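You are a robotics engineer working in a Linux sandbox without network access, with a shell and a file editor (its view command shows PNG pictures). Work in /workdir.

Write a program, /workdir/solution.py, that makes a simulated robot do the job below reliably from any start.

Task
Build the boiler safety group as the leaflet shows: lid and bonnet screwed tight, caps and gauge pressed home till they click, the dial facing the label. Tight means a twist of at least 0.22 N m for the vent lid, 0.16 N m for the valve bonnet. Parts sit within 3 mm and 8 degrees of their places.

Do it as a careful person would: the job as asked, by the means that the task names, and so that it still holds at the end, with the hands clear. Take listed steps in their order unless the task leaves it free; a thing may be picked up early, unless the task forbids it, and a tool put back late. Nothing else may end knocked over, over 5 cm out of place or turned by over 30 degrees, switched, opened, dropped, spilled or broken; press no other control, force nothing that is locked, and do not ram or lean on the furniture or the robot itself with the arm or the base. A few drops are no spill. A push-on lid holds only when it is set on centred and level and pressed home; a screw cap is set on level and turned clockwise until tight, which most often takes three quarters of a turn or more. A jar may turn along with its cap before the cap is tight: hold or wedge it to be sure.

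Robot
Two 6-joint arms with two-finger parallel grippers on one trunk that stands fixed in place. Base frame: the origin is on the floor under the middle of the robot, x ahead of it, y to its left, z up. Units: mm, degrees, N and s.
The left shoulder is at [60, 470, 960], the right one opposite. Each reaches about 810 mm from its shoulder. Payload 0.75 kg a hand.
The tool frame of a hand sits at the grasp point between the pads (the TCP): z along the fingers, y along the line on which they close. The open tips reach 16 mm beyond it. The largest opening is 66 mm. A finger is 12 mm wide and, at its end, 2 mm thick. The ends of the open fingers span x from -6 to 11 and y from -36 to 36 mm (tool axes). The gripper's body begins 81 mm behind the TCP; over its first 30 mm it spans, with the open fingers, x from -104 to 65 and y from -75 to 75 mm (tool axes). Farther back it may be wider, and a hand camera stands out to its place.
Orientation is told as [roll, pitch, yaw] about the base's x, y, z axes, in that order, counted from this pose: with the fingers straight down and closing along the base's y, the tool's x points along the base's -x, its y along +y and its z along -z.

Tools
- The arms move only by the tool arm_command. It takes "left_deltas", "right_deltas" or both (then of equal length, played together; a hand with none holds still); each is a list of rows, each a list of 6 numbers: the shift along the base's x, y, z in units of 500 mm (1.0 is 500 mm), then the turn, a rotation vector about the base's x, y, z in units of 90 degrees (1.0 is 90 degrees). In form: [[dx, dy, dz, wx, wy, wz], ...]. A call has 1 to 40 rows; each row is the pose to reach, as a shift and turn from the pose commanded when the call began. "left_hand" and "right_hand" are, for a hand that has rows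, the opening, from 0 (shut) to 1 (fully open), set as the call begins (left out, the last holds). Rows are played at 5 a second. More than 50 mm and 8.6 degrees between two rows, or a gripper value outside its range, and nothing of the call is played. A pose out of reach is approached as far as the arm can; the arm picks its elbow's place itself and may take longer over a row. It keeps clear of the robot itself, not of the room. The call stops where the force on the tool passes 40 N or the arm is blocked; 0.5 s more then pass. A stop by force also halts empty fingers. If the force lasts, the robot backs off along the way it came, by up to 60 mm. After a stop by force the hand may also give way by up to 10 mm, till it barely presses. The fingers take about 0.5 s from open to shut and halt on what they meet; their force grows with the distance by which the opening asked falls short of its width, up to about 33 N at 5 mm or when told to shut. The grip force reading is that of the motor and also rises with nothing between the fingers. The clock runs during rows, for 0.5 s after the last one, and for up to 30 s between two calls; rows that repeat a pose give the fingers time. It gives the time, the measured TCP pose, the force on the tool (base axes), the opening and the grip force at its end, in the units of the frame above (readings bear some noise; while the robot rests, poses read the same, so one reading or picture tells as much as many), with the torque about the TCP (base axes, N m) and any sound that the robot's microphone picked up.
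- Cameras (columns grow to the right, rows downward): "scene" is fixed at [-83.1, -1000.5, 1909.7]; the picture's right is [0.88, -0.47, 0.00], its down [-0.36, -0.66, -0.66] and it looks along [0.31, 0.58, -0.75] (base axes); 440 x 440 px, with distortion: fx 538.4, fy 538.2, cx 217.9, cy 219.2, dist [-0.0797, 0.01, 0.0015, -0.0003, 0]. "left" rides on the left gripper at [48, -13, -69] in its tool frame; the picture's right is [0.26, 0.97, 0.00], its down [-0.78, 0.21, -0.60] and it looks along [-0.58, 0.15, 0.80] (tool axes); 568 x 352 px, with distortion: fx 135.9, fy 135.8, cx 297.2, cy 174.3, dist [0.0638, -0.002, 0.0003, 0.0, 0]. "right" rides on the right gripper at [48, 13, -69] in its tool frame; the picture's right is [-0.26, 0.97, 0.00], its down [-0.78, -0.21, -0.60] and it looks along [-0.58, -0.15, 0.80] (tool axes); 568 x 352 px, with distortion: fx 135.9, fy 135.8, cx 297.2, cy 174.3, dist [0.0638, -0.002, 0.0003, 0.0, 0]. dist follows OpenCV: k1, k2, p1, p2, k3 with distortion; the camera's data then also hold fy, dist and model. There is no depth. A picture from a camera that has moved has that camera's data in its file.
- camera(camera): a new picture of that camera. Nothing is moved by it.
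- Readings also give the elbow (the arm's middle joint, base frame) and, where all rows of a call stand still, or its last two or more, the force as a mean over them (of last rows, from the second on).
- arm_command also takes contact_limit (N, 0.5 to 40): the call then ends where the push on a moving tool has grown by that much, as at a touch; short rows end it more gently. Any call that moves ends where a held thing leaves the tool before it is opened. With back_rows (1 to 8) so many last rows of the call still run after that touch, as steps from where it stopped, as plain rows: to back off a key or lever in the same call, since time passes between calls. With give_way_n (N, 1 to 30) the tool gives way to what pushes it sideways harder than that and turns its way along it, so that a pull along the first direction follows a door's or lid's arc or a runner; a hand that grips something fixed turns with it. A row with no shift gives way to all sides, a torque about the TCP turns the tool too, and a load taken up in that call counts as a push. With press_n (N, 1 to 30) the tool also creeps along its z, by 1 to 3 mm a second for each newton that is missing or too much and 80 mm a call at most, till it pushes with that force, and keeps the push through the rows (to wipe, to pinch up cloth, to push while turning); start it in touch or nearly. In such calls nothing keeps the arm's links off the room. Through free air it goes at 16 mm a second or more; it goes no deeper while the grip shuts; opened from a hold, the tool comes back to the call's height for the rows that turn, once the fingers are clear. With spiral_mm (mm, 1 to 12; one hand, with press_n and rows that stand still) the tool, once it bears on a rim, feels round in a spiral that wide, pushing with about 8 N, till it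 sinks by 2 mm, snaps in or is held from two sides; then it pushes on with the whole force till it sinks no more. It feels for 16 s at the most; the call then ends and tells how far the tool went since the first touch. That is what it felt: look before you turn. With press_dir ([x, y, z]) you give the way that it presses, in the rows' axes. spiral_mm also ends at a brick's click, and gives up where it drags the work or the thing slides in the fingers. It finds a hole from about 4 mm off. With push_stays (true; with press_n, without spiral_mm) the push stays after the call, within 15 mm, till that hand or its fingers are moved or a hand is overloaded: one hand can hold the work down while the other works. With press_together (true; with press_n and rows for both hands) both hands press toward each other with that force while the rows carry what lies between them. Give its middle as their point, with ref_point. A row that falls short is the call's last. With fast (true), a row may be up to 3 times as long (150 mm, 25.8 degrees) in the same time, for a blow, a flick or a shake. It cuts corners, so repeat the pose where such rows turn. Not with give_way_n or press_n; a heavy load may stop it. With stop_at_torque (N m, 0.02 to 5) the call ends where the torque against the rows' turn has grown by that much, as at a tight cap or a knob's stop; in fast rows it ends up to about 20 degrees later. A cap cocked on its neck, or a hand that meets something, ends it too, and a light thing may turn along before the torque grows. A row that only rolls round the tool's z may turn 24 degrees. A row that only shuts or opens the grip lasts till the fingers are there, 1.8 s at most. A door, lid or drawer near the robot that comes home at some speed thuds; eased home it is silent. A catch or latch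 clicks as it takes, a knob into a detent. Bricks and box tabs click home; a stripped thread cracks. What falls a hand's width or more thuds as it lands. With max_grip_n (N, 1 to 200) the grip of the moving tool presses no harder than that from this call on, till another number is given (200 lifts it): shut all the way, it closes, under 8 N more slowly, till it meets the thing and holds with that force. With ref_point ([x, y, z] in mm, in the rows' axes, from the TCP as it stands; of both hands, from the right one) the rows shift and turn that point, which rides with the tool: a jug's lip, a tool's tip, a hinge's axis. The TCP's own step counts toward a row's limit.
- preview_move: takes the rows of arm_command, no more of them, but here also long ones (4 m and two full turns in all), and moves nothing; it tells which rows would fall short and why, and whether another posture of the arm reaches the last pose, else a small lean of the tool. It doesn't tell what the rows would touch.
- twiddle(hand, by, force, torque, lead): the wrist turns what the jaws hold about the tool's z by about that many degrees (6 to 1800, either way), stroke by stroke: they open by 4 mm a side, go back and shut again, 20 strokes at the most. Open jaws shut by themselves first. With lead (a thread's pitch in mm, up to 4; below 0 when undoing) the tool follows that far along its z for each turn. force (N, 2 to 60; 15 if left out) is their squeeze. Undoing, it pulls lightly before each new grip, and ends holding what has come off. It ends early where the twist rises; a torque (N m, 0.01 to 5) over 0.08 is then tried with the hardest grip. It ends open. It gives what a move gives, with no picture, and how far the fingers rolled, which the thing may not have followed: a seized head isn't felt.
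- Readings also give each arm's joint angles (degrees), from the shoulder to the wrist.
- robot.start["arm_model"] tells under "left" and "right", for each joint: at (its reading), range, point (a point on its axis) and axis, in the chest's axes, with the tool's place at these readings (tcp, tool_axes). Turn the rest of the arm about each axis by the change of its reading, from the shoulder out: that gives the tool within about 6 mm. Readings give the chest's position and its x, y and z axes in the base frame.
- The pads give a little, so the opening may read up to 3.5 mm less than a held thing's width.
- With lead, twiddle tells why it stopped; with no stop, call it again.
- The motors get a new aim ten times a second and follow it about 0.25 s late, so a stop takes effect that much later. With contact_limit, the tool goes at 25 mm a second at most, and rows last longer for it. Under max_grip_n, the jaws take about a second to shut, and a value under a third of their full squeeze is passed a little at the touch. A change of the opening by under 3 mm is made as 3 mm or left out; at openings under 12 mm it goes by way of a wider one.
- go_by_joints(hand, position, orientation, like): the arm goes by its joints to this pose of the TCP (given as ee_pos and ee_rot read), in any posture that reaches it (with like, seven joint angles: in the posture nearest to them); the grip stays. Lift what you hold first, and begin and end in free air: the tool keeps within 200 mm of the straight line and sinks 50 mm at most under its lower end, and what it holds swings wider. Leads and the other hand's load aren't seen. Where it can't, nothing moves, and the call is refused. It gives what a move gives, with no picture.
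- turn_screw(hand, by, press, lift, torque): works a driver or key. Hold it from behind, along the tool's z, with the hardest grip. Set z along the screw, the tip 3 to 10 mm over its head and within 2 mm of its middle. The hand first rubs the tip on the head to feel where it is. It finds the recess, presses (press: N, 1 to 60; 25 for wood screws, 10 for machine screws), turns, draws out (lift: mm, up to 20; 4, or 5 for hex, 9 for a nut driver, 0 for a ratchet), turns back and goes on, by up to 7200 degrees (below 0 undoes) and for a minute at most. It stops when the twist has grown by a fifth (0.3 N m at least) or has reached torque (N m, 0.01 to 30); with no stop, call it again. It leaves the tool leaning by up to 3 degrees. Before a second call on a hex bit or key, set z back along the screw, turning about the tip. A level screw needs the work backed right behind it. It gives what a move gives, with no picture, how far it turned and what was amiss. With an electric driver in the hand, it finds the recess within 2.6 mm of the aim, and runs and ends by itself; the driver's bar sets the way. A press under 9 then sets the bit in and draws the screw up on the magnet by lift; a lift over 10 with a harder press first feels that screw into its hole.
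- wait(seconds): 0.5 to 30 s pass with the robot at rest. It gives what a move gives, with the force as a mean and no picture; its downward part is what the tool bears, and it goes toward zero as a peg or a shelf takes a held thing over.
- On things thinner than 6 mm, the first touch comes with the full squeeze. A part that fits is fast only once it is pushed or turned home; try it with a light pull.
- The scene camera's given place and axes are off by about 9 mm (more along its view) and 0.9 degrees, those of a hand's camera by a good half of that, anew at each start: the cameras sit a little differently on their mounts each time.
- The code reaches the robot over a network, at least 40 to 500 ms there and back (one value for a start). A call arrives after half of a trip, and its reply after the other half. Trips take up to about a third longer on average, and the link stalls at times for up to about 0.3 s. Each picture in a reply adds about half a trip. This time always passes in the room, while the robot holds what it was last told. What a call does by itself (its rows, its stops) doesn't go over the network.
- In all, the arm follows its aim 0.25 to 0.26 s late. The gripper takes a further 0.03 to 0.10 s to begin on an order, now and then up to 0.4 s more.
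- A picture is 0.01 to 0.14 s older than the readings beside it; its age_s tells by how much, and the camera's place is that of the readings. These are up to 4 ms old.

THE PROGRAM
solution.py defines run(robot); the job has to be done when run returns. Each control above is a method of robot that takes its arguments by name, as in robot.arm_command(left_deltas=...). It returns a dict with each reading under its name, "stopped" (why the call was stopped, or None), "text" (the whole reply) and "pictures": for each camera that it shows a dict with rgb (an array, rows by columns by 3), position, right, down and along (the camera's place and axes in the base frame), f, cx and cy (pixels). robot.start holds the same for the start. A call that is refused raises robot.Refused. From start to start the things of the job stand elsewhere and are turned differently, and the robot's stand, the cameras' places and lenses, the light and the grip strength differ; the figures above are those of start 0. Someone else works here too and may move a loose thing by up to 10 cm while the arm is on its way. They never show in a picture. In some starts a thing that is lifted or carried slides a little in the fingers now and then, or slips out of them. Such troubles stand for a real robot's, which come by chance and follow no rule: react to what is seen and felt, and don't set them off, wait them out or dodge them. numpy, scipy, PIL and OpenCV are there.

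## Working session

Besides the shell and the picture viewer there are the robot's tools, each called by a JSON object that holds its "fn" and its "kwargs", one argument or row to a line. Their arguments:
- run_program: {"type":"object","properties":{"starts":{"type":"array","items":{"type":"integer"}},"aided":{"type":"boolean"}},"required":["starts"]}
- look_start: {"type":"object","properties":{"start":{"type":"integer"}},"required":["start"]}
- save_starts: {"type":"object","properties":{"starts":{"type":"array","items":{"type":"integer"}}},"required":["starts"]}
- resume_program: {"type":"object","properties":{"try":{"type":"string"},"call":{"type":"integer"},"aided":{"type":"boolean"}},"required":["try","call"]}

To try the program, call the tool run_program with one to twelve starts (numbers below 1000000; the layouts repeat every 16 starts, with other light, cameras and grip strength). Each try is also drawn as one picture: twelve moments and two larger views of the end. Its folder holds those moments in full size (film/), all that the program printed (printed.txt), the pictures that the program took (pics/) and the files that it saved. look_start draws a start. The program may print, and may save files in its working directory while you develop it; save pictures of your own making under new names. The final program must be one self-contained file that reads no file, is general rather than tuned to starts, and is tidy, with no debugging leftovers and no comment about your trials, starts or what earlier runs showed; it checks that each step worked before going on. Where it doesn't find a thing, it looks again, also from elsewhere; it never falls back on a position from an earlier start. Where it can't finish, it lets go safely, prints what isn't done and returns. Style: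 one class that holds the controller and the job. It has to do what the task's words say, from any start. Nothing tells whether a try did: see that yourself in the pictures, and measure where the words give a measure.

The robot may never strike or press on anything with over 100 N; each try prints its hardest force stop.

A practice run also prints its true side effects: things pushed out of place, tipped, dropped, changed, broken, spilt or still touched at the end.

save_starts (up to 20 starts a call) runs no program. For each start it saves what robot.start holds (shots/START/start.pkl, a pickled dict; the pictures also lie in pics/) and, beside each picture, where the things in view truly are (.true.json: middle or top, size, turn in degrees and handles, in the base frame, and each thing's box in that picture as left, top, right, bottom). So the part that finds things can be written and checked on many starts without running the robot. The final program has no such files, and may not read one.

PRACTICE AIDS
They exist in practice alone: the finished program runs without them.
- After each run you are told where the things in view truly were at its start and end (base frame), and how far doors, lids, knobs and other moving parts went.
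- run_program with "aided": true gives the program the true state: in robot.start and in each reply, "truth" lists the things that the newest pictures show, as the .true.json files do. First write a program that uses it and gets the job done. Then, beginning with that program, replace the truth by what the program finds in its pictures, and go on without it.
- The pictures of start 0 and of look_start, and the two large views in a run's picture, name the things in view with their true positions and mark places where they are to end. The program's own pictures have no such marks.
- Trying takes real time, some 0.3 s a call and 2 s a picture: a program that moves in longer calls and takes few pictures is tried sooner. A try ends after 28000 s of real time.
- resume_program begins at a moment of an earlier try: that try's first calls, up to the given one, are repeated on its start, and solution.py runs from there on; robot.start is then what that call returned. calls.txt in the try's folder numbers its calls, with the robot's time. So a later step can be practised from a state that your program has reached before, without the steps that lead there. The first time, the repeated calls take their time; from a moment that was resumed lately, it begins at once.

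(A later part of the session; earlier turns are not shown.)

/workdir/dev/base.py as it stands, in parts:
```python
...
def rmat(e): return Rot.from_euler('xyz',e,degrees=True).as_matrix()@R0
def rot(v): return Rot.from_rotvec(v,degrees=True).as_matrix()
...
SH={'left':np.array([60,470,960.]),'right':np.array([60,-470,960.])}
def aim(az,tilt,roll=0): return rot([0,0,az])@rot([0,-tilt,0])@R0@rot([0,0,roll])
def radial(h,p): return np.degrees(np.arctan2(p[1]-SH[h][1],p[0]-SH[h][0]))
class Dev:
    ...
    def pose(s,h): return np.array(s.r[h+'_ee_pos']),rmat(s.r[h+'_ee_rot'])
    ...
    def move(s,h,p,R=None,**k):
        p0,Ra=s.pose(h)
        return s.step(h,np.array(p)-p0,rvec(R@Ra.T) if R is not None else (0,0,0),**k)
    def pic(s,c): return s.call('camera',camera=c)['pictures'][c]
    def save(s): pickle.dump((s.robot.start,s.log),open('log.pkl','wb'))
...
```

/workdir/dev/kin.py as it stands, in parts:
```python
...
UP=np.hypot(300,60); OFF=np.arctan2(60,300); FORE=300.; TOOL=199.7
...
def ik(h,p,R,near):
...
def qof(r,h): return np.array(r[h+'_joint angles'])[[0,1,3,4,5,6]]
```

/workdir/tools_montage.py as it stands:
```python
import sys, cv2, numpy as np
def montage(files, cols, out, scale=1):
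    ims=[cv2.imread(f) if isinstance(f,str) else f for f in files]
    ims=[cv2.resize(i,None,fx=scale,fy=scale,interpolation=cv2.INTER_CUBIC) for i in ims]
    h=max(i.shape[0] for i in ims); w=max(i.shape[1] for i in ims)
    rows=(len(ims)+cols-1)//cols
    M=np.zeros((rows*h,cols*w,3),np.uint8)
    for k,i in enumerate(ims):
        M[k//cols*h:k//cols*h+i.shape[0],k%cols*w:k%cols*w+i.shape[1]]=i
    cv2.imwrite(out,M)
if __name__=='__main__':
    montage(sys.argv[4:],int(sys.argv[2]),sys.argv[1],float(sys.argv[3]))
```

```bash
cd /workdir; python3 - <<'E'
import cv2,glob
from tools_montage import montage
fs=[f'shots/{s}/pics/000_{h}.png' for s in (1,2,4,5,6,7,8,9,10,11,12,13,14,15) for h in ('left','right')]
montage([cv2.rotate(cv2.imread(f),cv2.ROTATE_180)[130:,40:520] for f in fs],4,'v/a.png',1)
E
```

```text
(no output)
```

View /workdir/v/a.png

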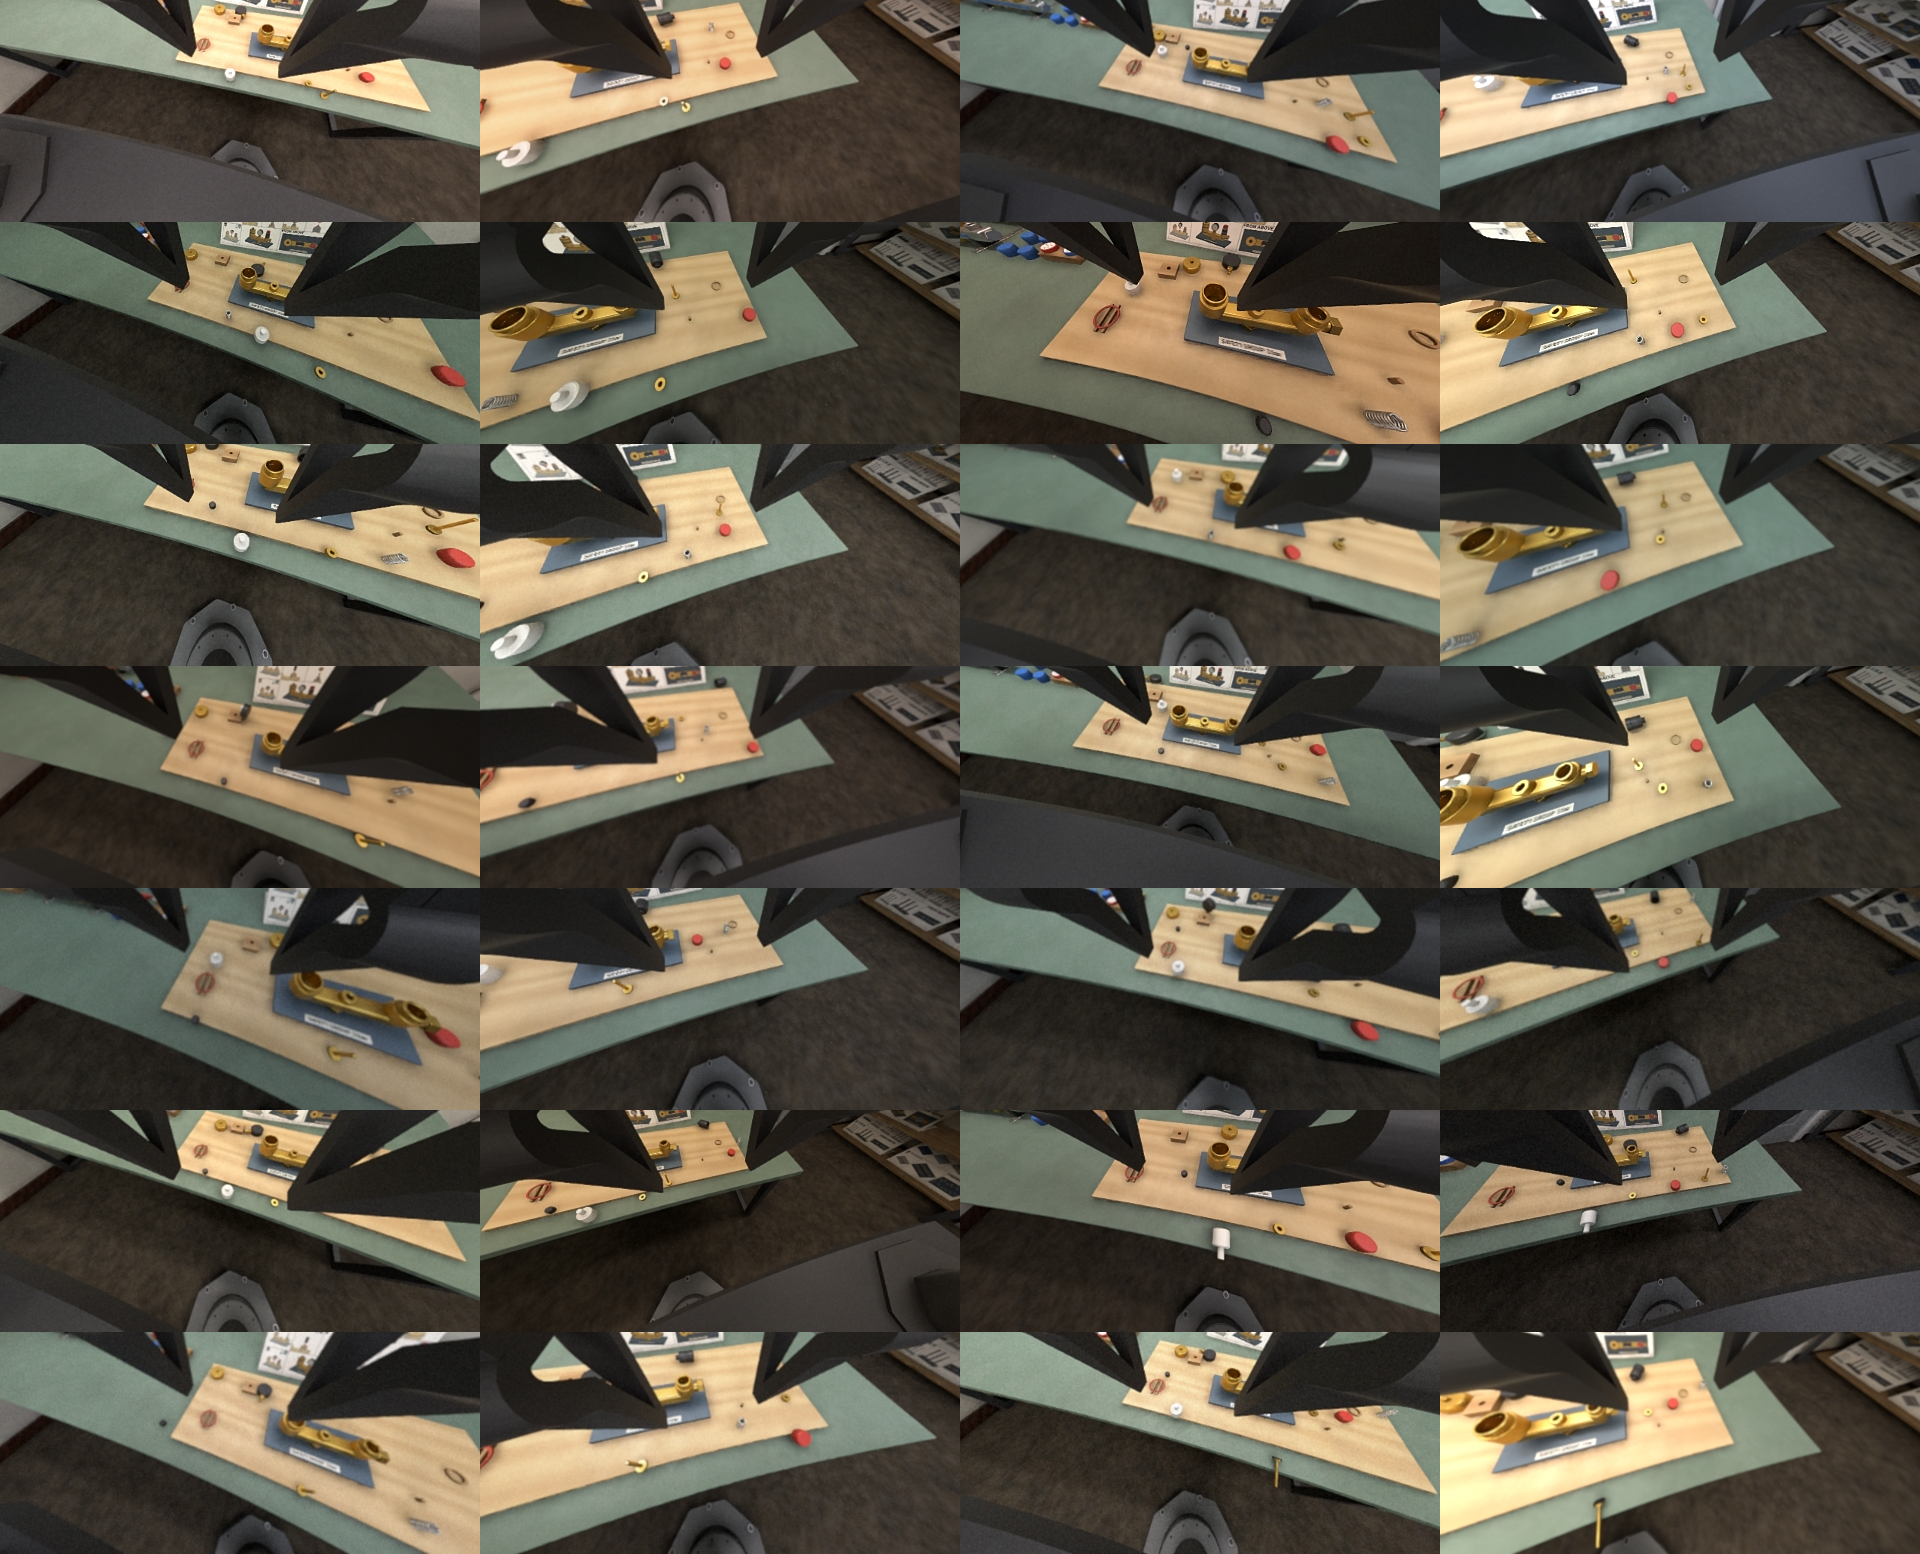

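```bash
cd /workdir; cat > dev/e2.py <<'E'
def reach_ok(h,p,R,m=8):
    w=p-R[:,2]*TOOL-SH[h]
    if np.linalg.norm(w)>UP+FORE-m: return False
    q=ik(h,p,R,np.array([30,30,80,0,60,0.]))
    return q[1]<67 and q[4]>8 and abs(q[3])<100 and abs(q[5])<160
def run(robot):
    d=Dev(robot); t0=time.time(); rng=np.random.default_rng(int(abs(robot.start['left_ee_pos'][0]*10)))
    def go(h,p,R,**k):
        p=np.array(p,float); p0=d.pose(h)[0]
        far=np.linalg.norm((p-p0)[:2])>30
        if far and p0[2]<880: d.move(h,[p0[0],p0[1],890],speed=45)
        if far and p[2]<880: d.move(h,[p[0],p[1],890],R,speed=45)
        d.move(h,p,R,speed=45,**k)
    def park(h):
        p=np.array([300,SH[h][1]*1.1,1000]); go(h,p,aim(0,0))
    park('left'); park('right'); d.pic('scene')
    S=np.array(d.truth['safety group stand']['centre'],float)
    names={'left':['float','fibre washer','vent lid','vent cap','pressure gauge'],'right':['valve spindle','spring','spring collar','valve bonnet','valve cap']}
    k=0
    for h in SH:
        sg=1 if h=='left' else -1
        T=[]
        for n in names[h]:
            t=d.truth.get(n)
            if t: T.append((np.array(t['centre'][:2]+[max(t['foot_top_z'][1]+35,815)],float),n))
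        T+=[(S*[1,1,0]+[0,y,z],'stand') for y,z in ((70,880),(0,875),(-70,875))]
        T+=[(S*[1,1,0]+[rng.uniform(-80,30),sg*rng.uniform(50,300),rng.uniform(880,1000)],'free') for i in range(4)]
        T.sort(key=lambda t:-sg*t[0][1])
        for p,n in T:
            if np.all(abs(p-S)[:2]<[110,170]): p[2]=max(p[2],875)
            for i in range(400):
                R=aim(radial(h,p)+rng.uniform(-25,25),rng.uniform(0,42),0)
                if reach_ok(h,p,R) and reach_ok(h,np.r_[p[:2],890],R,2): break
                if i>30: p=p+0.3*(SH[h]-p)*[1,1,0]/200
            op=[1,.75,.5,1,.25,0][k%6]; k+=1
            go(h,p,R,**{h+'_hand':op}); d.pic(h)
        park(h)
    print('t',time.time()-t0)
    d.save()
E
(cat dev/base.py; grep -v "^from base" dev/kin.py; cat dev/e2.py) > solution.py
```

```text
(no output)
```

{"fn": "run_program", "kwargs": {
  "starts": [8,12,14,15,10,2],
  "aided": true
}}

```text
start 8: the program ran to its end; ended at 87 s after 80 calls; force stops 0; side effects: none; picture: runs/006_start8/film.png
truly, at the start (base frame, mm): float middle [470.0, 535.0, 737.0], turned 2.0 degrees; fibre washer middle [433.0, 410.0, 741.0], turned -90.0 degrees; valve spindle middle [342.0, -6.0, 750.0], turned 66.0 degrees; spring middle [459.0, -100.0, 749.0], turned 149.0 degrees; spring collar middle [525.0, -25.0, 736.0], turned 82.0 degrees; vent lid middle [573.0, 451.0, 748.0], turned -153.0 degrees; vent cap middle [366.0, 299.0, 739.0], turned 10.0 degrees; valve bonnet middle [687.0, -211.0, 738.0], turned 15.0 degrees; valve cap middle [378.0, -223.0, 741.0], turned -14.0 degrees; pressure gauge middle [584.0, 285.0, 768.0], turned 165.0 degrees; safety group stand middle [473.0, 120.0, 782.0], turned -90.0 degrees; safety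 group kit board middle [503.0, 120.0, 735.0], turned -90.0 degrees
truly, at the end (base frame, mm): float middle [470.0, 535.0, 737.0], turned 2.0 degrees; fibre washer middle [433.0, 410.0, 741.0], turned -90.0 degrees; valve spindle middle [342.0, -6.0, 750.0], turned 66.0 degrees; spring middle [459.0, -100.0, 749.0], turned 149.0 degrees; spring collar middle [525.0, -25.0, 736.0], turned 82.0 degrees; vent lid middle [573.0, 451.0, 748.0], turned -153.0 degrees; valve bonnet middle [687.0, -211.0, 738.0], turned 15.0 degrees; valve cap middle [378.0, -223.0, 741.0], turned -14.0 degrees; pressure gauge middle [584.0, 285.0, 768.0], turned 165.0 degrees; blue thermometer middle [598.0, 624.0, 743.0], turned -90.0 degrees; red thermometer middle [598.0, 696.0, 743.0], turned -90.0 degrees
t 130.35965371131897

start 12: the program ran to its end; ended at 86 s after 81 calls; force stops 0; side effects: none; picture: runs/006_start12/film.png
truly, at the start (base frame, mm): float middle [423.0, 174.0, 744.0], turned -105.0 degrees; fibre washer middle [533.0, 310.0, 741.0], turned -90.0 degrees; valve spindle middle [465.0, -45.0, 762.0], turned 125.0 degrees; spring middle [596.0, -360.0, 737.0], turned -121.0 degrees; spring collar middle [439.0, 38.0, 725.0], turned 90.0 degrees; vent lid middle [672.0, 288.0, 748.0], turned 96.0 degrees; vent cap middle [462.0, 262.0, 739.0], turned 104.0 degrees; valve bonnet middle [734.0, -231.0, 750.0], turned 48.0 degrees; valve cap middle [537.0, -302.0, 741.0], turned 136.0 degrees; pressure gauge middle [687.0, 156.0, 744.0], turned 26.0 degrees; safety group stand middle [573.0, 20.0, 782.0], turned -90.0 degrees
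truly, at the end (base frame, mm): float middle [423.0, 174.0, 744.0], turned -105.0 degrees; fibre washer middle [533.0, 310.0, 741.0], turned -90.0 degrees; valve spindle middle [465.0, -45.0, 762.0], turned 125.0 degrees; spring middle [596.0, -360.0, 737.0], turned -121.0 degrees; spring collar middle [439.0, 38.0, 725.0], turned 90.0 degrees; vent lid middle [710.0, 351.0, 748.0], turned 95.0 degrees; vent cap middle [462.0, 262.0, 739.0], turned 104.0 degrees; valve bonnet middle [732.0, -229.0, 750.0], turned 117.0 degrees; valve cap middle [537.0, -302.0, 741.0], turned 136.0 degrees; pressure gauge middle [687.0, 156.0, 744.0], turned 25.0 degrees
t 126.4600772857666

start 14: the program ran to its end; ended at 104 s after 78 calls; force stops 0; side effects: none; picture: runs/006_start14/film.png
truly, at the start (base frame, mm): float middle [513.0, 492.0, 736.0], turned -3.0 degrees; fibre washer middle [433.0, 360.0, 741.0], turned -90.0 degrees; valve spindle middle [358.0, 93.0, 762.0], turned 119.0 degrees; spring middle [389.0, -109.0, 749.0], turned -13.0 degrees; spring collar middle [431.0, -243.0, 736.0], turned -112.0 degrees; vent lid middle [601.0, 401.0, 748.0], turned -120.0 degrees; vent cap middle [379.0, 484.0, 728.0], turned 171.0 degrees; valve bonnet middle [612.0, -11.0, 750.0], turned 83.0 degrees; valve cap middle [342.0, -225.0, 736.0], turned 18.0 degrees; pressure gauge middle [573.0, 222.0, 744.0], turned 85.0 degrees; safety group stand middle [473.0, 70.0, 782.0], turned -90.0 degrees; safety group kit board middle [503.0, 70.0, 735.0], turned -90.0 degrees
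truly, at the end (base frame, mm): float middle [513.0, 492.0, 736.0], turned -3.0 degrees; fibre washer middle [433.0, 360.0, 741.0], turned -90.0 degrees; valve spindle middle [358.0, 93.0, 762.0], turned 119.0 degrees; spring middle [389.0, -109.0, 749.0], turned -13.0 degrees; spring collar middle [431.0, -243.0, 736.0], turned -112.0 degrees; vent lid middle [601.0, 401.0, 748.0], turned -120.0 degrees; vent cap middle [379.0, 484.0, 728.0], turned 171.0 degrees; valve bonnet middle [612.0, -11.0, 750.0], turned 83.0 degrees; valve cap middle [342.0, -225.0, 736.0], turned 18.0 degrees; pressure gauge middle [573.0, 222.0, 744.0], turned 85.0 degrees; blue thermometer middle [598.0, 574.0, 743.0], turned -90.0 degrees; red thermometer middle [598.0, 646.0, 743.0], turned -90.0 degrees; air vent middle [660.0, 574.0, 762.0], turned -90.0 degrees; square parts block middle [629.0, 610.0, 733.0], turned -90.0 degrees
t 154.69335794448853

start 15: the program ran to its end; ended at 96 s after 79 calls; force stops 0; side effects: none; picture: runs/006_start15/film.png
truly, at the start (base frame, mm): float middle [416.0, 173.0, 756.0], turned 89.0 degrees; fibre washer middle [483.0, 260.0, 741.0], turned -90.0 degrees; valve spindle middle [346.0, -97.0, 722.0], turned -37.0 degrees; spring middle [569.0, -381.0, 749.0], turned -31.0 degrees; spring collar middle [522.0, -208.0, 736.0], turned -59.0 degrees; vent lid middle [653.0, 231.0, 748.0], turned -147.0 degrees; vent cap middle [535.0, 245.0, 739.0], turned 140.0 degrees; valve bonnet middle [654.0, -190.0, 750.0], turned 152.0 degrees; valve cap middle [531.0, -279.0, 741.0], turned -14.0 degrees; pressure gauge middle [669.0, 132.0, 744.0], turned -28.0 degrees; safety group stand middle [523.0, -30.0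, 782.0], turned -90.0 degrees; safety group kit board middle [553.0, -30.0, 735.0], turned -90.0 degrees
truly, at the end (base frame, mm): float middle [416.0, 173.0, 756.0], turned 89.0 degrees; fibre washer middle [483.0, 260.0, 741.0], turned -90.0 degrees; valve spindle middle [346.0, -97.0, 722.0], turned -37.0 degrees; spring middle [569.0, -381.0, 749.0], turned -31.0 degrees; spring collar middle [522.0, -208.0, 736.0], turned -59.0 degrees; vent lid middle [653.0, 231.0, 748.0], turned -147.0 degrees; vent cap middle [535.0, 245.0, 739.0], turned 140.0 degrees; valve bonnet middle [654.0, -190.0, 750.0], turned 152.0 degrees; valve cap middle [531.0, -279.0, 741.0], turned -14.0 degrees; pressure gauge middle [669.0, 132.0, 744.0], turned -28.0 degrees; red thermometer middle [648.0, 546.0, 743.0], turned -90.0 degrees; blue thermometer middle [648.0, 474.0, 743.0], turned -90.0 degrees
t 141.38329362869263

start 10: the program ran to its end; ended at 94 s after 77 calls; force stops 0; side effects: none; picture: runs/006_start10/film.png
truly, at the start (base frame, mm): float middle [548.0, 402.0, 756.0], turned 89.0 degrees; fibre washer middle [483.0, 410.0, 741.0], turned -90.0 degrees; valve spindle middle [437.0, 126.0, 762.0], turned 69.0 degrees; spring middle [539.0, -139.0, 749.0], turned 121.0 degrees; spring collar middle [543.0, -275.0, 725.0], turned -88.0 degrees; vent lid middle [664.0, 245.0, 748.0], turned -169.0 degrees; vent cap middle [404.0, 398.0, 739.0], turned 65.0 degrees; valve bonnet middle [692.0, 102.0, 749.0], turned 179.0 degrees; valve cap middle [527.0, -49.0, 741.0], turned 99.0 degrees; pressure gauge middle [690.0, 180.0, 744.0], turned 68.0 degrees; safety group stand middle [523.0, 120.0, 782.0], turned -90.0 degrees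; safety group kit board middle [553.0, 120.0, 735.0], turned -90.0 degrees; blue thermometer middle [648.0, 624.0, 743.0], turned -90.0 degrees
truly, at the end (base frame, mm): float middle [548.0, 402.0, 756.0], turned 89.0 degrees; fibre washer middle [483.0, 410.0, 741.0], turned -90.0 degrees; valve spindle middle [437.0, 126.0, 762.0], turned 69.0 degrees; spring middle [539.0, -139.0, 749.0], turned 121.0 degrees; spring collar middle [543.0, -275.0, 725.0], turned -88.0 degrees; vent lid middle [664.0, 245.0, 748.0], turned -169.0 degrees; vent cap middle [404.0, 398.0, 739.0], turned 65.0 degrees; valve bonnet middle [692.0, 102.0, 749.0], turned 179.0 degrees; valve cap middle [527.0, -49.0, 741.0], turned 99.0 degrees; pressure gauge middle [690.0, 180.0, 744.0], turned 68.0 degrees; blue thermometer middle [648.0, 624.0, 743.0], turned -90.0 degrees
t 137.04203462600708

start 2: the program ran to its end; ended at 78 s after 80 calls; force stops 0; side effects: none; picture: runs/006_start2/film.png
truly, at the start (base frame, mm): float middle [505.0, 334.0, 756.0], turned 1.0 degrees; fibre washer middle [433.0, 410.0, 741.0], turned -90.0 degrees; valve spindle middle [427.0, -198.0, 762.0], turned 26.0 degrees; spring middle [443.0, -142.0, 749.0], turned -80.0 degrees; spring collar middle [377.0, -203.0, 736.0], turned 88.0 degrees; vent lid middle [579.0, 375.0, 748.0], turned 12.0 degrees; vent cap middle [550.0, 254.0, 739.0], turned 164.0 degrees; valve bonnet middle [590.0, -43.0, 750.0], turned -126.0 degrees; valve cap middle [354.0, -142.0, 741.0], turned 59.0 degrees; pressure gauge middle [621.0, 451.0, 744.0], turned -178.0 degrees; safety group stand middle [473.0, 120.0, 782.0], turned -90.0 degrees; safety group kit board middle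 [503.0, 120.0, 735.0], turned -90.0 degrees
truly, at the end (base frame, mm): float middle [505.0, 334.0, 756.0], turned 1.0 degrees; fibre washer middle [433.0, 410.0, 741.0], turned -90.0 degrees; valve spindle middle [427.0, -198.0, 762.0], turned 26.0 degrees; spring middle [443.0, -142.0, 749.0], turned -80.0 degrees; spring collar middle [377.0, -203.0, 736.0], turned 88.0 degrees; vent lid middle [579.0, 375.0, 748.0], turned 12.0 degrees; vent cap middle [550.0, 254.0, 739.0], turned 164.0 degrees; valve bonnet middle [590.0, -43.0, 750.0], turned -126.0 degrees; valve cap middle [354.0, -142.0, 741.0], turned 59.0 degrees; pressure gauge middle [621.0, 451.0, 744.0], turned -178.0 degrees; blue thermometer middle [598.0, 624.0, 743.0], turned -90.0 degrees; red thermometer middle [598.0, 696.0, 743.0], turned -90.0 degrees; air vent middle [660.0, 624.0, 762.0], turned -90.0 degrees
t 114.36146903038025
```

```bash
cd /workdir; ls runs; tail -qn3 runs/*/printed.txt | cut -c1-200 | tail -12
```

```text
002_start1
003_start3
005_start3
006_start10
006_start12
006_start14
006_start15
006_start2
006_start8
chest position: [0.0, -0.0, 960.0]
chest axes: [[1.0, 0.0, 0.0], [0.0, 1.0, 0.0], [0.0, 0.0, 1.0]]
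dict_keys(['stopped', 'text', 'taken', 'truth', 'pictures'])
v 143.7 p [350.9, -9.3, 806.6] rot [0.2, -26.0, 44.9] F [0.5, 0.1, 2.0] T [-0.07, 0.03, -0.03] w 66.1 0.0 q [60.1, 35.5, 0.0, 92.3, -13.9, 27.7, 25.9] None
v 149.6 p [446.3, -169.8, 796.4] rot [0.1, -17.0, 45.4] F [0.2, 0.7, 2.0] T [-0.04, 0.07, 0.04] w 66.1 0.0 q [36.8, 31.2, 0.0, 100.1, 4.8, 32.0, -12.3] None
t 241.73271083831787
t 137.04203462600708
t 126.4600772857666
t 154.69335794448853
t 141.38329362869263
t 114.36146903038025
t 130.35965371131897
```

```bash
cd /workdir/dev; cat > vis.py <<'E'
import numpy as np, cv2, pickle, glob
from kin import *
np.set_printoptions(precision=2,suppress=True,linewidth=200)
def project(cam,P,R=None,t=None):
    R=cam['R'] if R is None else R; t=cam['t'] if t is None else t
    X=(P-t)@R; z=np.maximum(X[...,2],1e-3); x=X[...,0]/z; y=X[...,1]/z
    k1,k2,p1,p2,k3=cam['dist']; r2=np.minimum(x*x+y*y,9)
    g=1+r2*(k1+r2*(k2+r2*k3))
    return np.stack([cam['f']*(x*g+2*p1*x*y+p2*(r2+2*x*x))+cam['cx'],cam['fy']*(y*g+p1*(r2+2*y*y)+2*p2*x*y)+cam['cy']],-1)
def rays(cam,uv):
    K=np.array([[cam['f'],0,cam['cx']],[0,cam['fy'],cam['cy']],[0,0,1]])
    n=cv2.undistortPointsIter(np.array(uv,float).reshape(-1,1,2),K,np.array(cam['dist'],float),None,None,(3,50,1e-8)).reshape(-1,2)
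    return np.c_[n,np.ones(len(n))]@cam['R'].T
def load(run):
    st,log=pickle.load(open(run+'/log.pkl','rb')); out=[]; last=st
    truth={t['name']:t for t in st.get('truth',[])}
    for n,k,cmd,r in log:
        if 'clock' in r: last=r
        for t in r.get('truth',[]): truth[t['name']]=t
        if n=='camera':
            h=k['camera']; c=dict(r['pictures'][h]); c['h']=h
            R=np.c_[c['right'],c['down'],c['along']]; u,_,v=np.linalg.svd(R); c['R0']=c['R']=u@v; c['t0']=c['t']=np.array(c['position'],float)
            if h!='scene':
                c['q']=qof(last,h); c['w']=last[h+'_gripper_width']; c['tp']=np.array(last[h+'_ee_pos']); c['tR']=rmat(last[h+'_ee_rot']); c['F']=np.r_[last[h+'_force'],last[h+'_wrist_torque']]
            c['truth']=dict(truth); c['run']=run
            out.append(c)
    return out
def seg(a,b,step=6):
    a=np.array(a,float);b=np.array(b,float);n=max(3,int(np.linalg.norm(b-a)/step)); s=(np.arange(n)+.5)/n
    return a+np.outer(s,b-a),np.tile((b-a)/np.linalg.norm(b-a),(n,1))
def rect(cx,cy,hx,hy,z,step=6):
    c=[(cx-hx,cy-hy,z),(cx+hx,cy-hy,z),(cx+hx,cy+hy,z),(cx-hx,cy+hy,z)]
    return [seg(c[i],c[(i+1)%4],step) for i in range(4)]
def draw(cam,pts,scale=3,col=(255,0,255),img=None):
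    im=cv2.resize(cam['rgb'][...,::-1],None,fx=scale,fy=scale,interpolation=cv2.INTER_CUBIC) if img is None else img
    X=(pts-cam['t'])@cam['R']; ok=(X[:,2]>5)&(np.hypot(X[:,0],X[:,1])<2.6*X[:,2])
    for u in project(cam,pts[ok]):
        cv2.circle(im,tuple(np.round(((u+.5)*scale-.5)*8).astype(int)),6,col,-1,cv2.LINE_AA,3)
    return im
E
cat > a2.py <<'E'
from vis import *
import sys; sys.path.append('..')
from tools_montage import montage
cams=load('../runs/006_start2')
S=cams[0]['truth']['safety group stand']['centre']
P=np.vstack([e[0] for e in rect(S[0]+30,S[1],150,370,732)+rect(S[0],S[1],55,120,742)])
ims=[cv2.rotate(draw(c,P,1),cv2.ROTATE_180) for c in cams[1:25:2]]
montage(ims,3,'../v/a.png')
for c in cams[1:3]+cams[-2:]:
    print(c['h'],c['tR'].T@(c['t']-c['tp']),(c['tR'].T@c['R']).T.ravel().round(4).tolist())
E
python3 a2.py
```

```text
left [ 46.76 -12.34 -68.29] [0.257, 0.9664, 0.0013, -0.7738, 0.2065, -0.5988, -0.579, 0.1529, 0.8009]
left [ 46.89 -12.23 -69.16] [0.2542, 0.9671, -0.0005, -0.7766, 0.2038, -0.5962, -0.5765, 0.152, 0.8028]
right [ 48.89  12.46 -69.27] [-0.2563, 0.9666, 0.0032, -0.7757, -0.2036, -0.5974, -0.5767, -0.1556, 0.802]
right [ 48.53  12.03 -69.46] [-0.2539, 0.9672, 0.003, -0.7758, -0.2018, -0.5979, -0.5777, -0.1541, 0.8016]
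```

View /workdir/v/a.png

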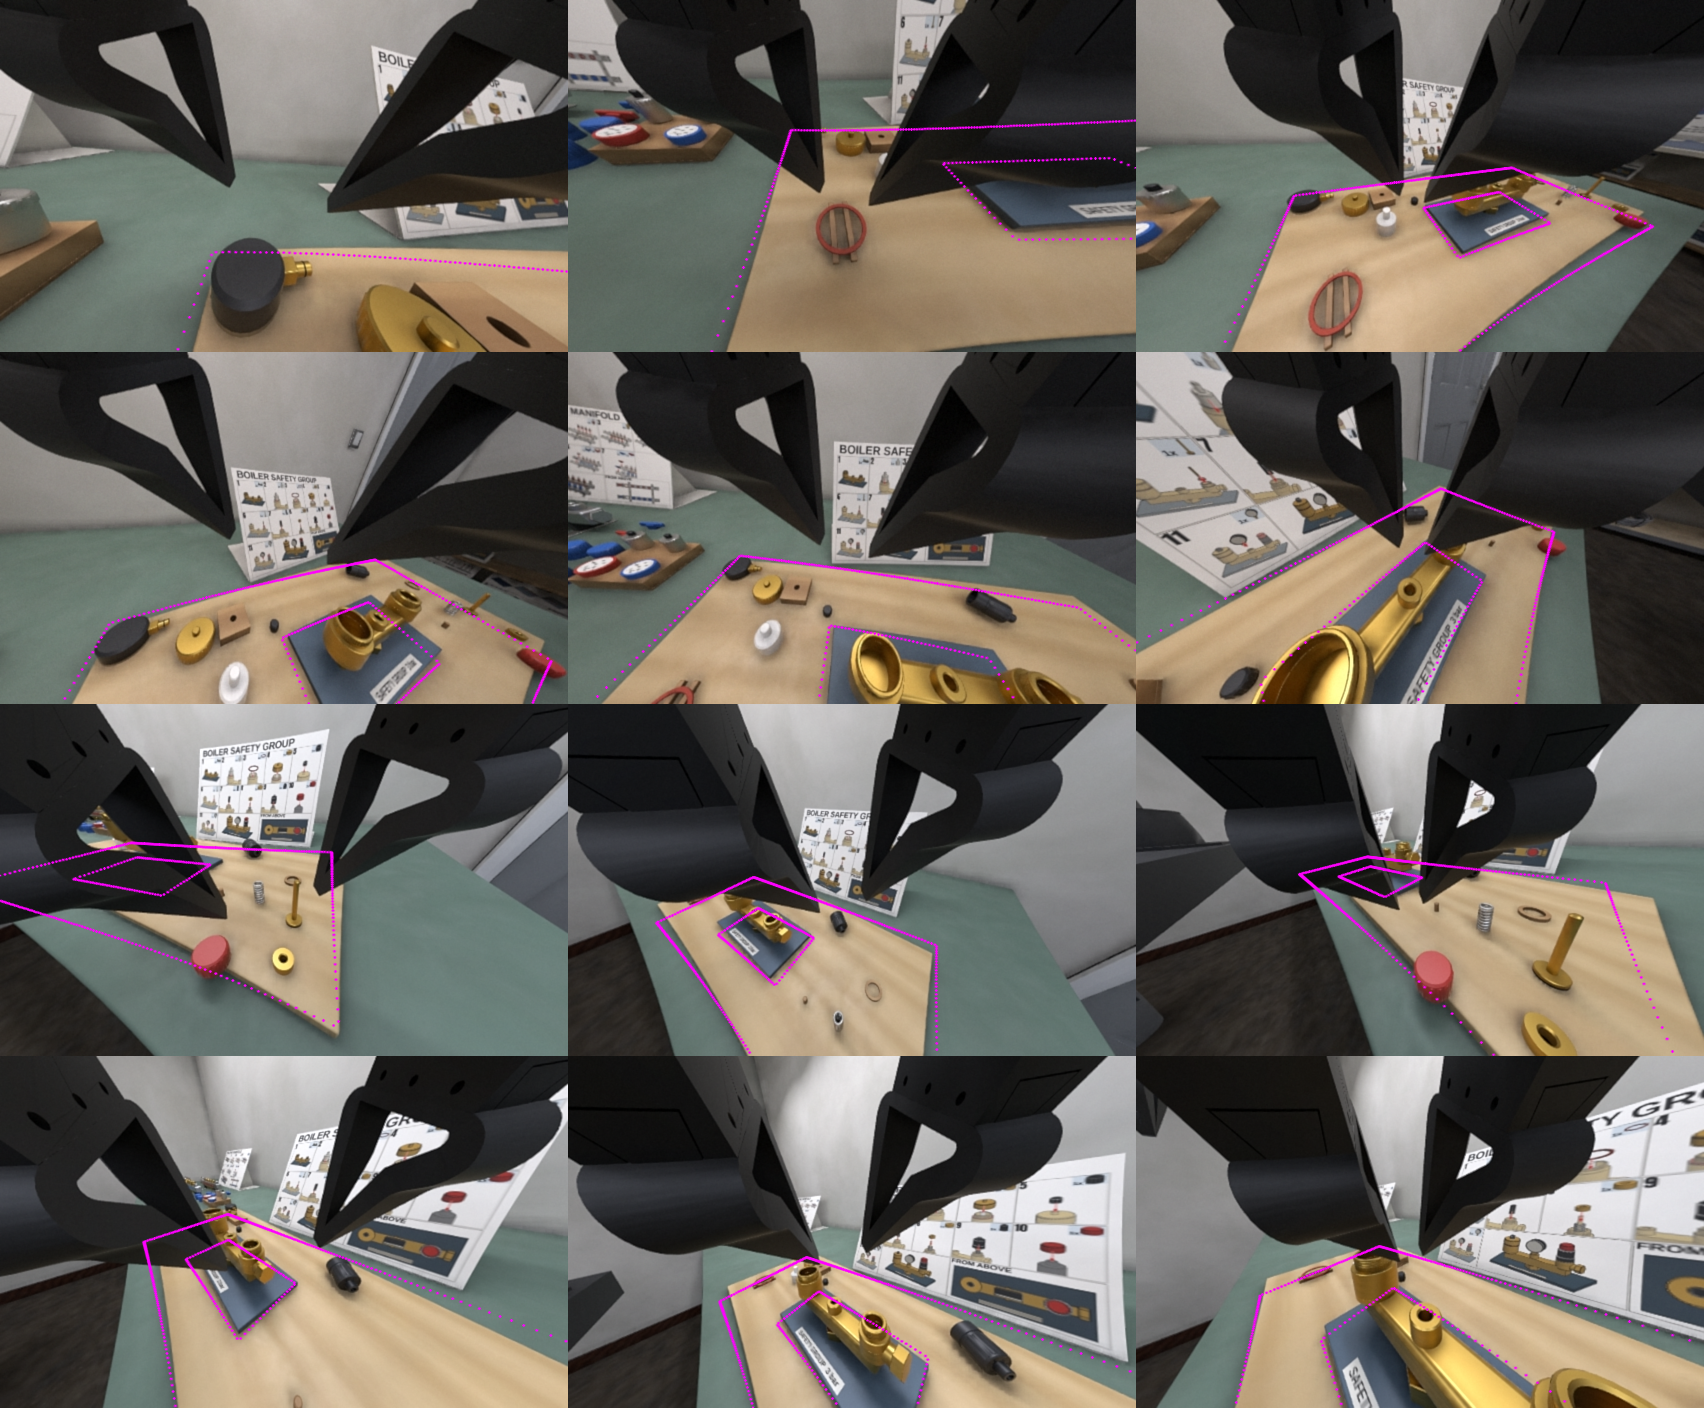

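```bash
cd /workdir/dev; cat >> vis.py <<'E'
def grid(im,x0,y0,x1,y1,scale,step=20,gamma=1):
    c=im[y0:y1,x0:x1,::-1]; c=(255*(c/255.)**gamma).astype(np.uint8)
    c=cv2.resize(c,None,fx=scale,fy=scale,interpolation=cv2.INTER_CUBIC)
    for x in range(-(-x0//step)*step,x1,step):
        X=int((x-x0+.5)*scale); cv2.putText(c,str(x),(X-12,10),0,.35,(0,255,255),1)
        for y in range(-(-y0//step)*step,y1,step):
            Y=int((y-y0+.5)*scale); cv2.circle(c,(X,Y),1,(0,255,255),-1); cv2.putText(c,str(y),(0,Y+4),0,.35,(0,255,255),1)
    return c
import sys; sys.path.append('..')
from tools_montage import montage
E
cat > a3.py <<'E'
from vis import *
cams=load('../runs/006_start2')
print([(i,c['h'],c.get('w')) for i,c in enumerate(cams)])
montage([grid(cams[i]['rgb'],0,100,568,352,3,gamma=.45) for i in (1,3)],1,'../v/a.png')
for h in SH:
    M=[]
    for f in glob.glob('../shots/*/start.pkl'):
        st=pickle.load(open(f,'rb')); c=st['pictures'][h]; tR=rmat(st[h+'_ee_rot'])
        M.append(np.r_[tR.T@(c['position']-np.array(st[h+'_ee_pos'])),(tR.T@np.c_[c['right'],c['down'],c['along']]).T.ravel()])
    print(h,np.mean(M,0).round(4).tolist(),np.std(M,0).round(3)[:4])
E
python3 a3.py
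```

```text
[(0, 'scene', None), (1, 'left', 66.0), (2, 'left', 49.9), (3, 'left', 32.9), (4, 'left', 66.0), (5, 'left', 16.1), (6, 'left', 0.0), (7, 'left', 65.7), (8, 'left', 49.9), (9, 'left', 32.9), (10, 'left', 65.7), (11, 'left', 17.1), (12, 'left', 0.0), (13, 'right', 66.0), (14, 'right', 49.9), (15, 'right', 32.9), (16, 'right', 66.0), (17, 'right', 16.7), (18, 'right', 0.0), (19, 'right', 66.0), (20, 'right', 49.9), (21, 'right', 32.9), (22, 'right', 66.0), (23, 'right', 16.1), (24, 'right', 0.0)]
left [48.0429, -12.4978, -69.3812, 0.2559, 0.9667, 0.0002, -0.7756, 0.2055, -0.5969, -0.5771, 0.1526, 0.8023] [0.7  0.69 0.22 0.  ]
right [47.6244, 12.6718, -68.9914, -0.2562, 0.9666, 0.0001, -0.7756, -0.2055, -0.5968, -0.5769, -0.153, 0.8023] [0.96 0.42 0.82 0.  ]
```

View /workdir/v/a.png

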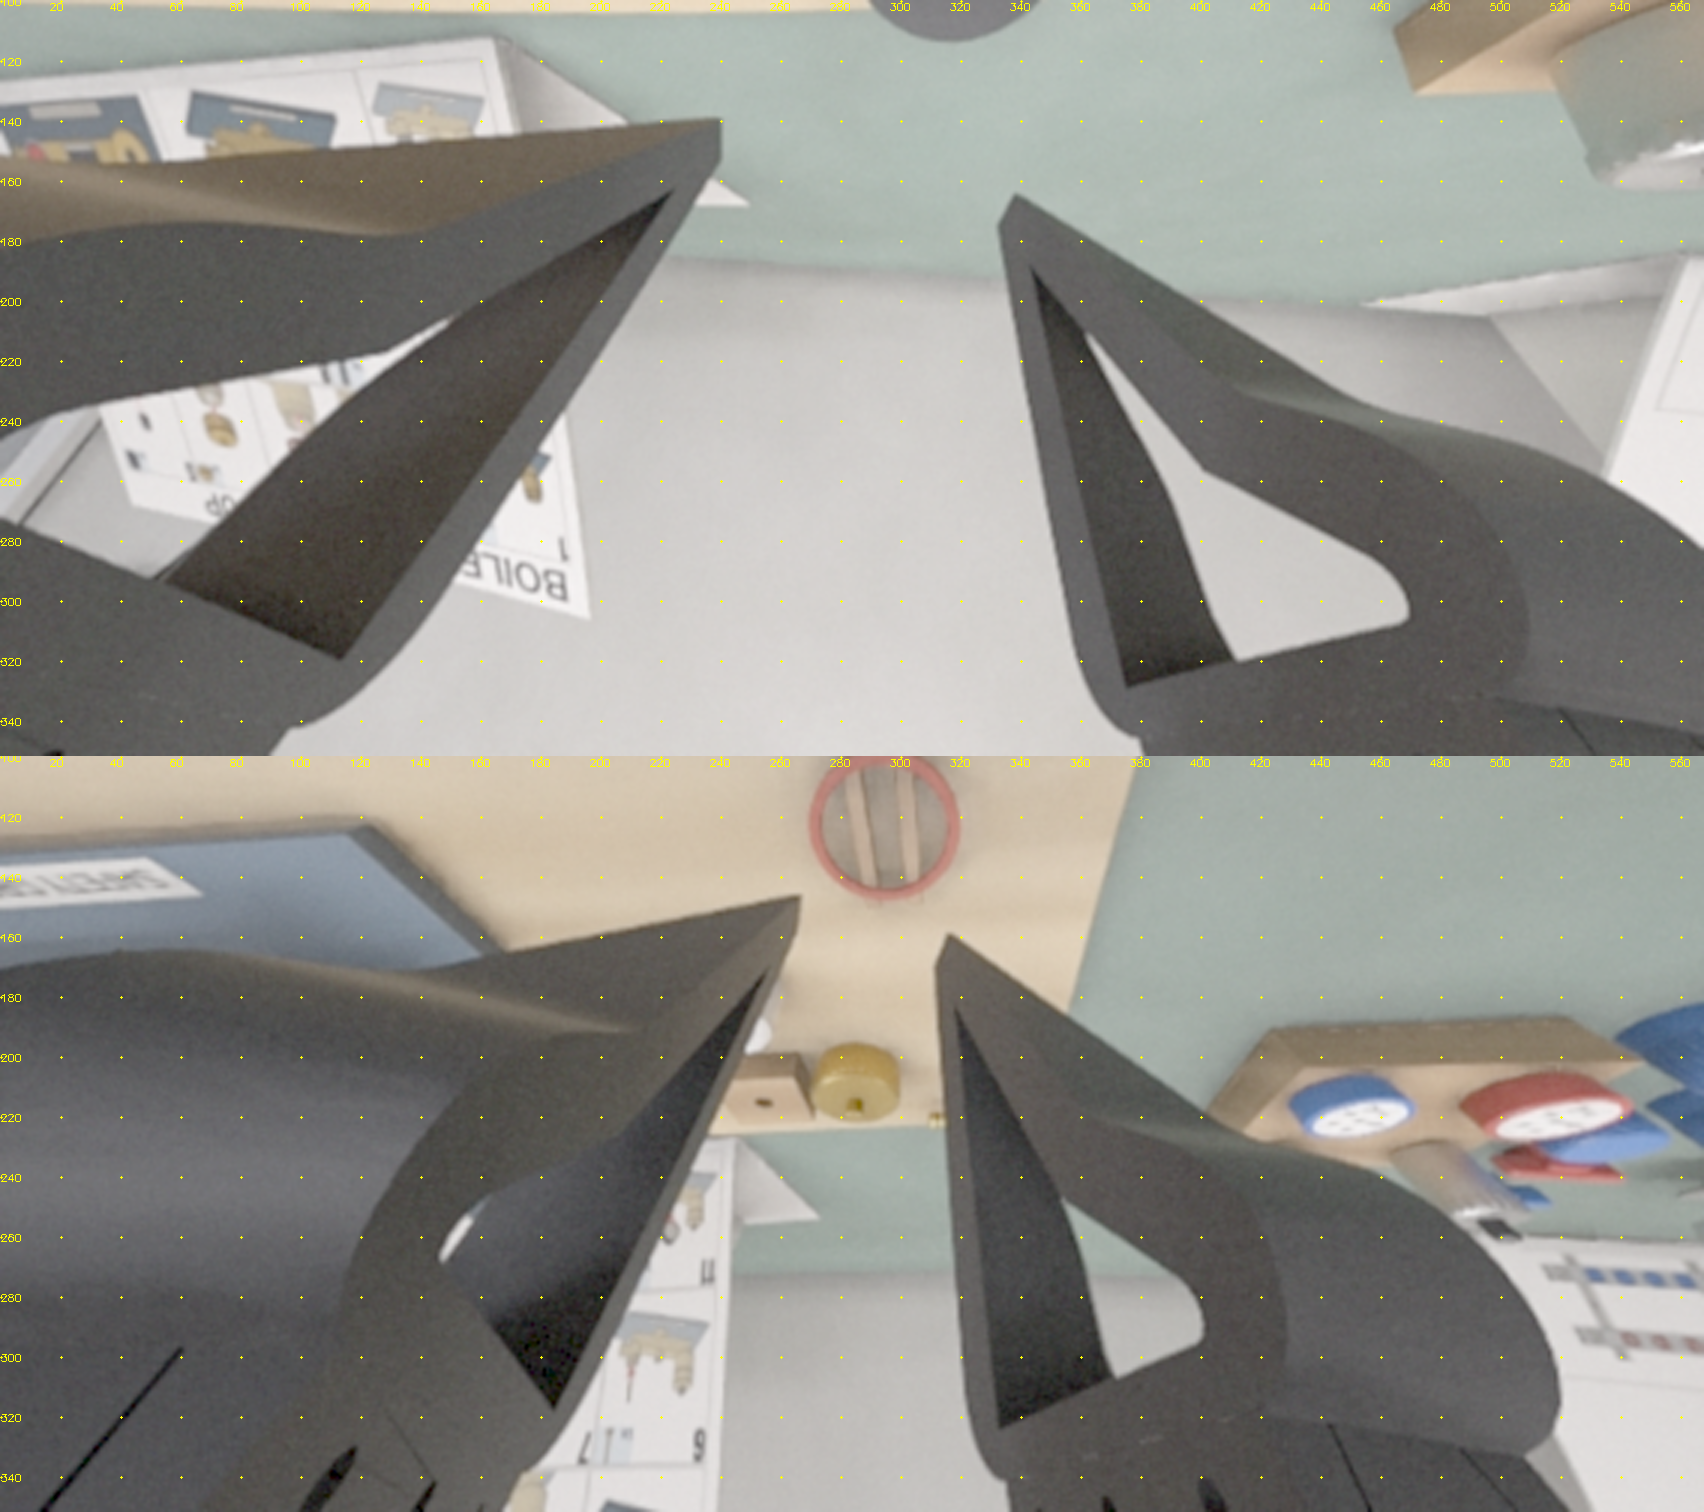

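```bash
cd /workdir/dev; cat >> vis.py <<'E'
def mount(h):
    s=1 if h=='left' else -1
    R=np.array([[0.256*s,0.9667,0],[-0.7756,0.2055*s,-0.5968],[-0.577,0.1528*s,0.8023]]).T
    u,_,v=np.linalg.svd(R); return u@v,np.array([48,-12.6*s,-69.2])
E
cat > a4.py <<'E'
from vis import *
from scipy.optimize import least_squares
cams=load('../runs/006_start2'); c=dict(cams[1]); c['R'],c['t']=mount('left')
obs={'A':[(66,-1,239.5,139),(66,1,338.5,164.5),(32.9,-1,266.3,146.5),(32.9,1,316,158.7)],
'B':[(66,-1,239.8,153),(66,1,332.5,175.5),(32.9,-1,265.5,158),(32.9,1,311.7,169.5)],
'C':[(66,-1,224,163),(66,1,343.5,187.5),(32.9,-1,256,169.5),(32.9,1,318,183)],
'D':[(66,-1,113,319.5),(66,1,375.5,328.5),(32.9,-1,185,317),(32.9,1,333.5,323)],
'E':[(66,-1,129,216),(66,1,401,256),(32.9,1,353,247)],
'F':[(66,-1,96,342),(66,1,379,346),(32.9,1,335,341)]}
def res(x):
    r=[]
    for i,(k,o) in enumerate(obs.items()):
        p=x[4+3*i:7+3*i]
        for w,s,u,v in o:
            r+=list(project(c,np.array([p[0],s*(p[1]+w/2),p[2]]),rot(x[1:4])@c['R'],c['t']+[0,x[0],0])-[u,v])
    return np.r_[r,x[1:4]*1]
x=least_squares(res,np.r_[0,0,0,0,[0,0,0]*6]).x
print(x[:4]);print(x[4:].reshape(-1,3)); print(res(x))
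E
python3 a4.py
```

```text
[ 5.5   0.4  -0.   -0.29]
[[  6.26   0.4   11.64]
 [ -2.66  -0.09  10.88]
 [ -0.09   2.07  -6.1 ]
 [-18.13   7.   -59.42]
 [  9.45   5.29 -47.26]
 [-21.21   8.25 -62.73]]
[-0.24  0.6   0.06 -0.48  0.06 -0.1  -0.   -0.11 -0.29 -0.09  0.29 -1.06 -0.3   0.89 -0.52 -0.    0.27 -0.41 -0.07  0.84 -0.05 -0.11  0.09 -0.18 -0.12 -0.72  0.33 -0.07 -0.27  0.2  -0.92  0.52  0.48
  0.78  0.24 -0.47  0.91 -0.17 -0.19 -0.   -0.01 -0.36 -0.33  0.2   0.4  -0.   -0.29]
```

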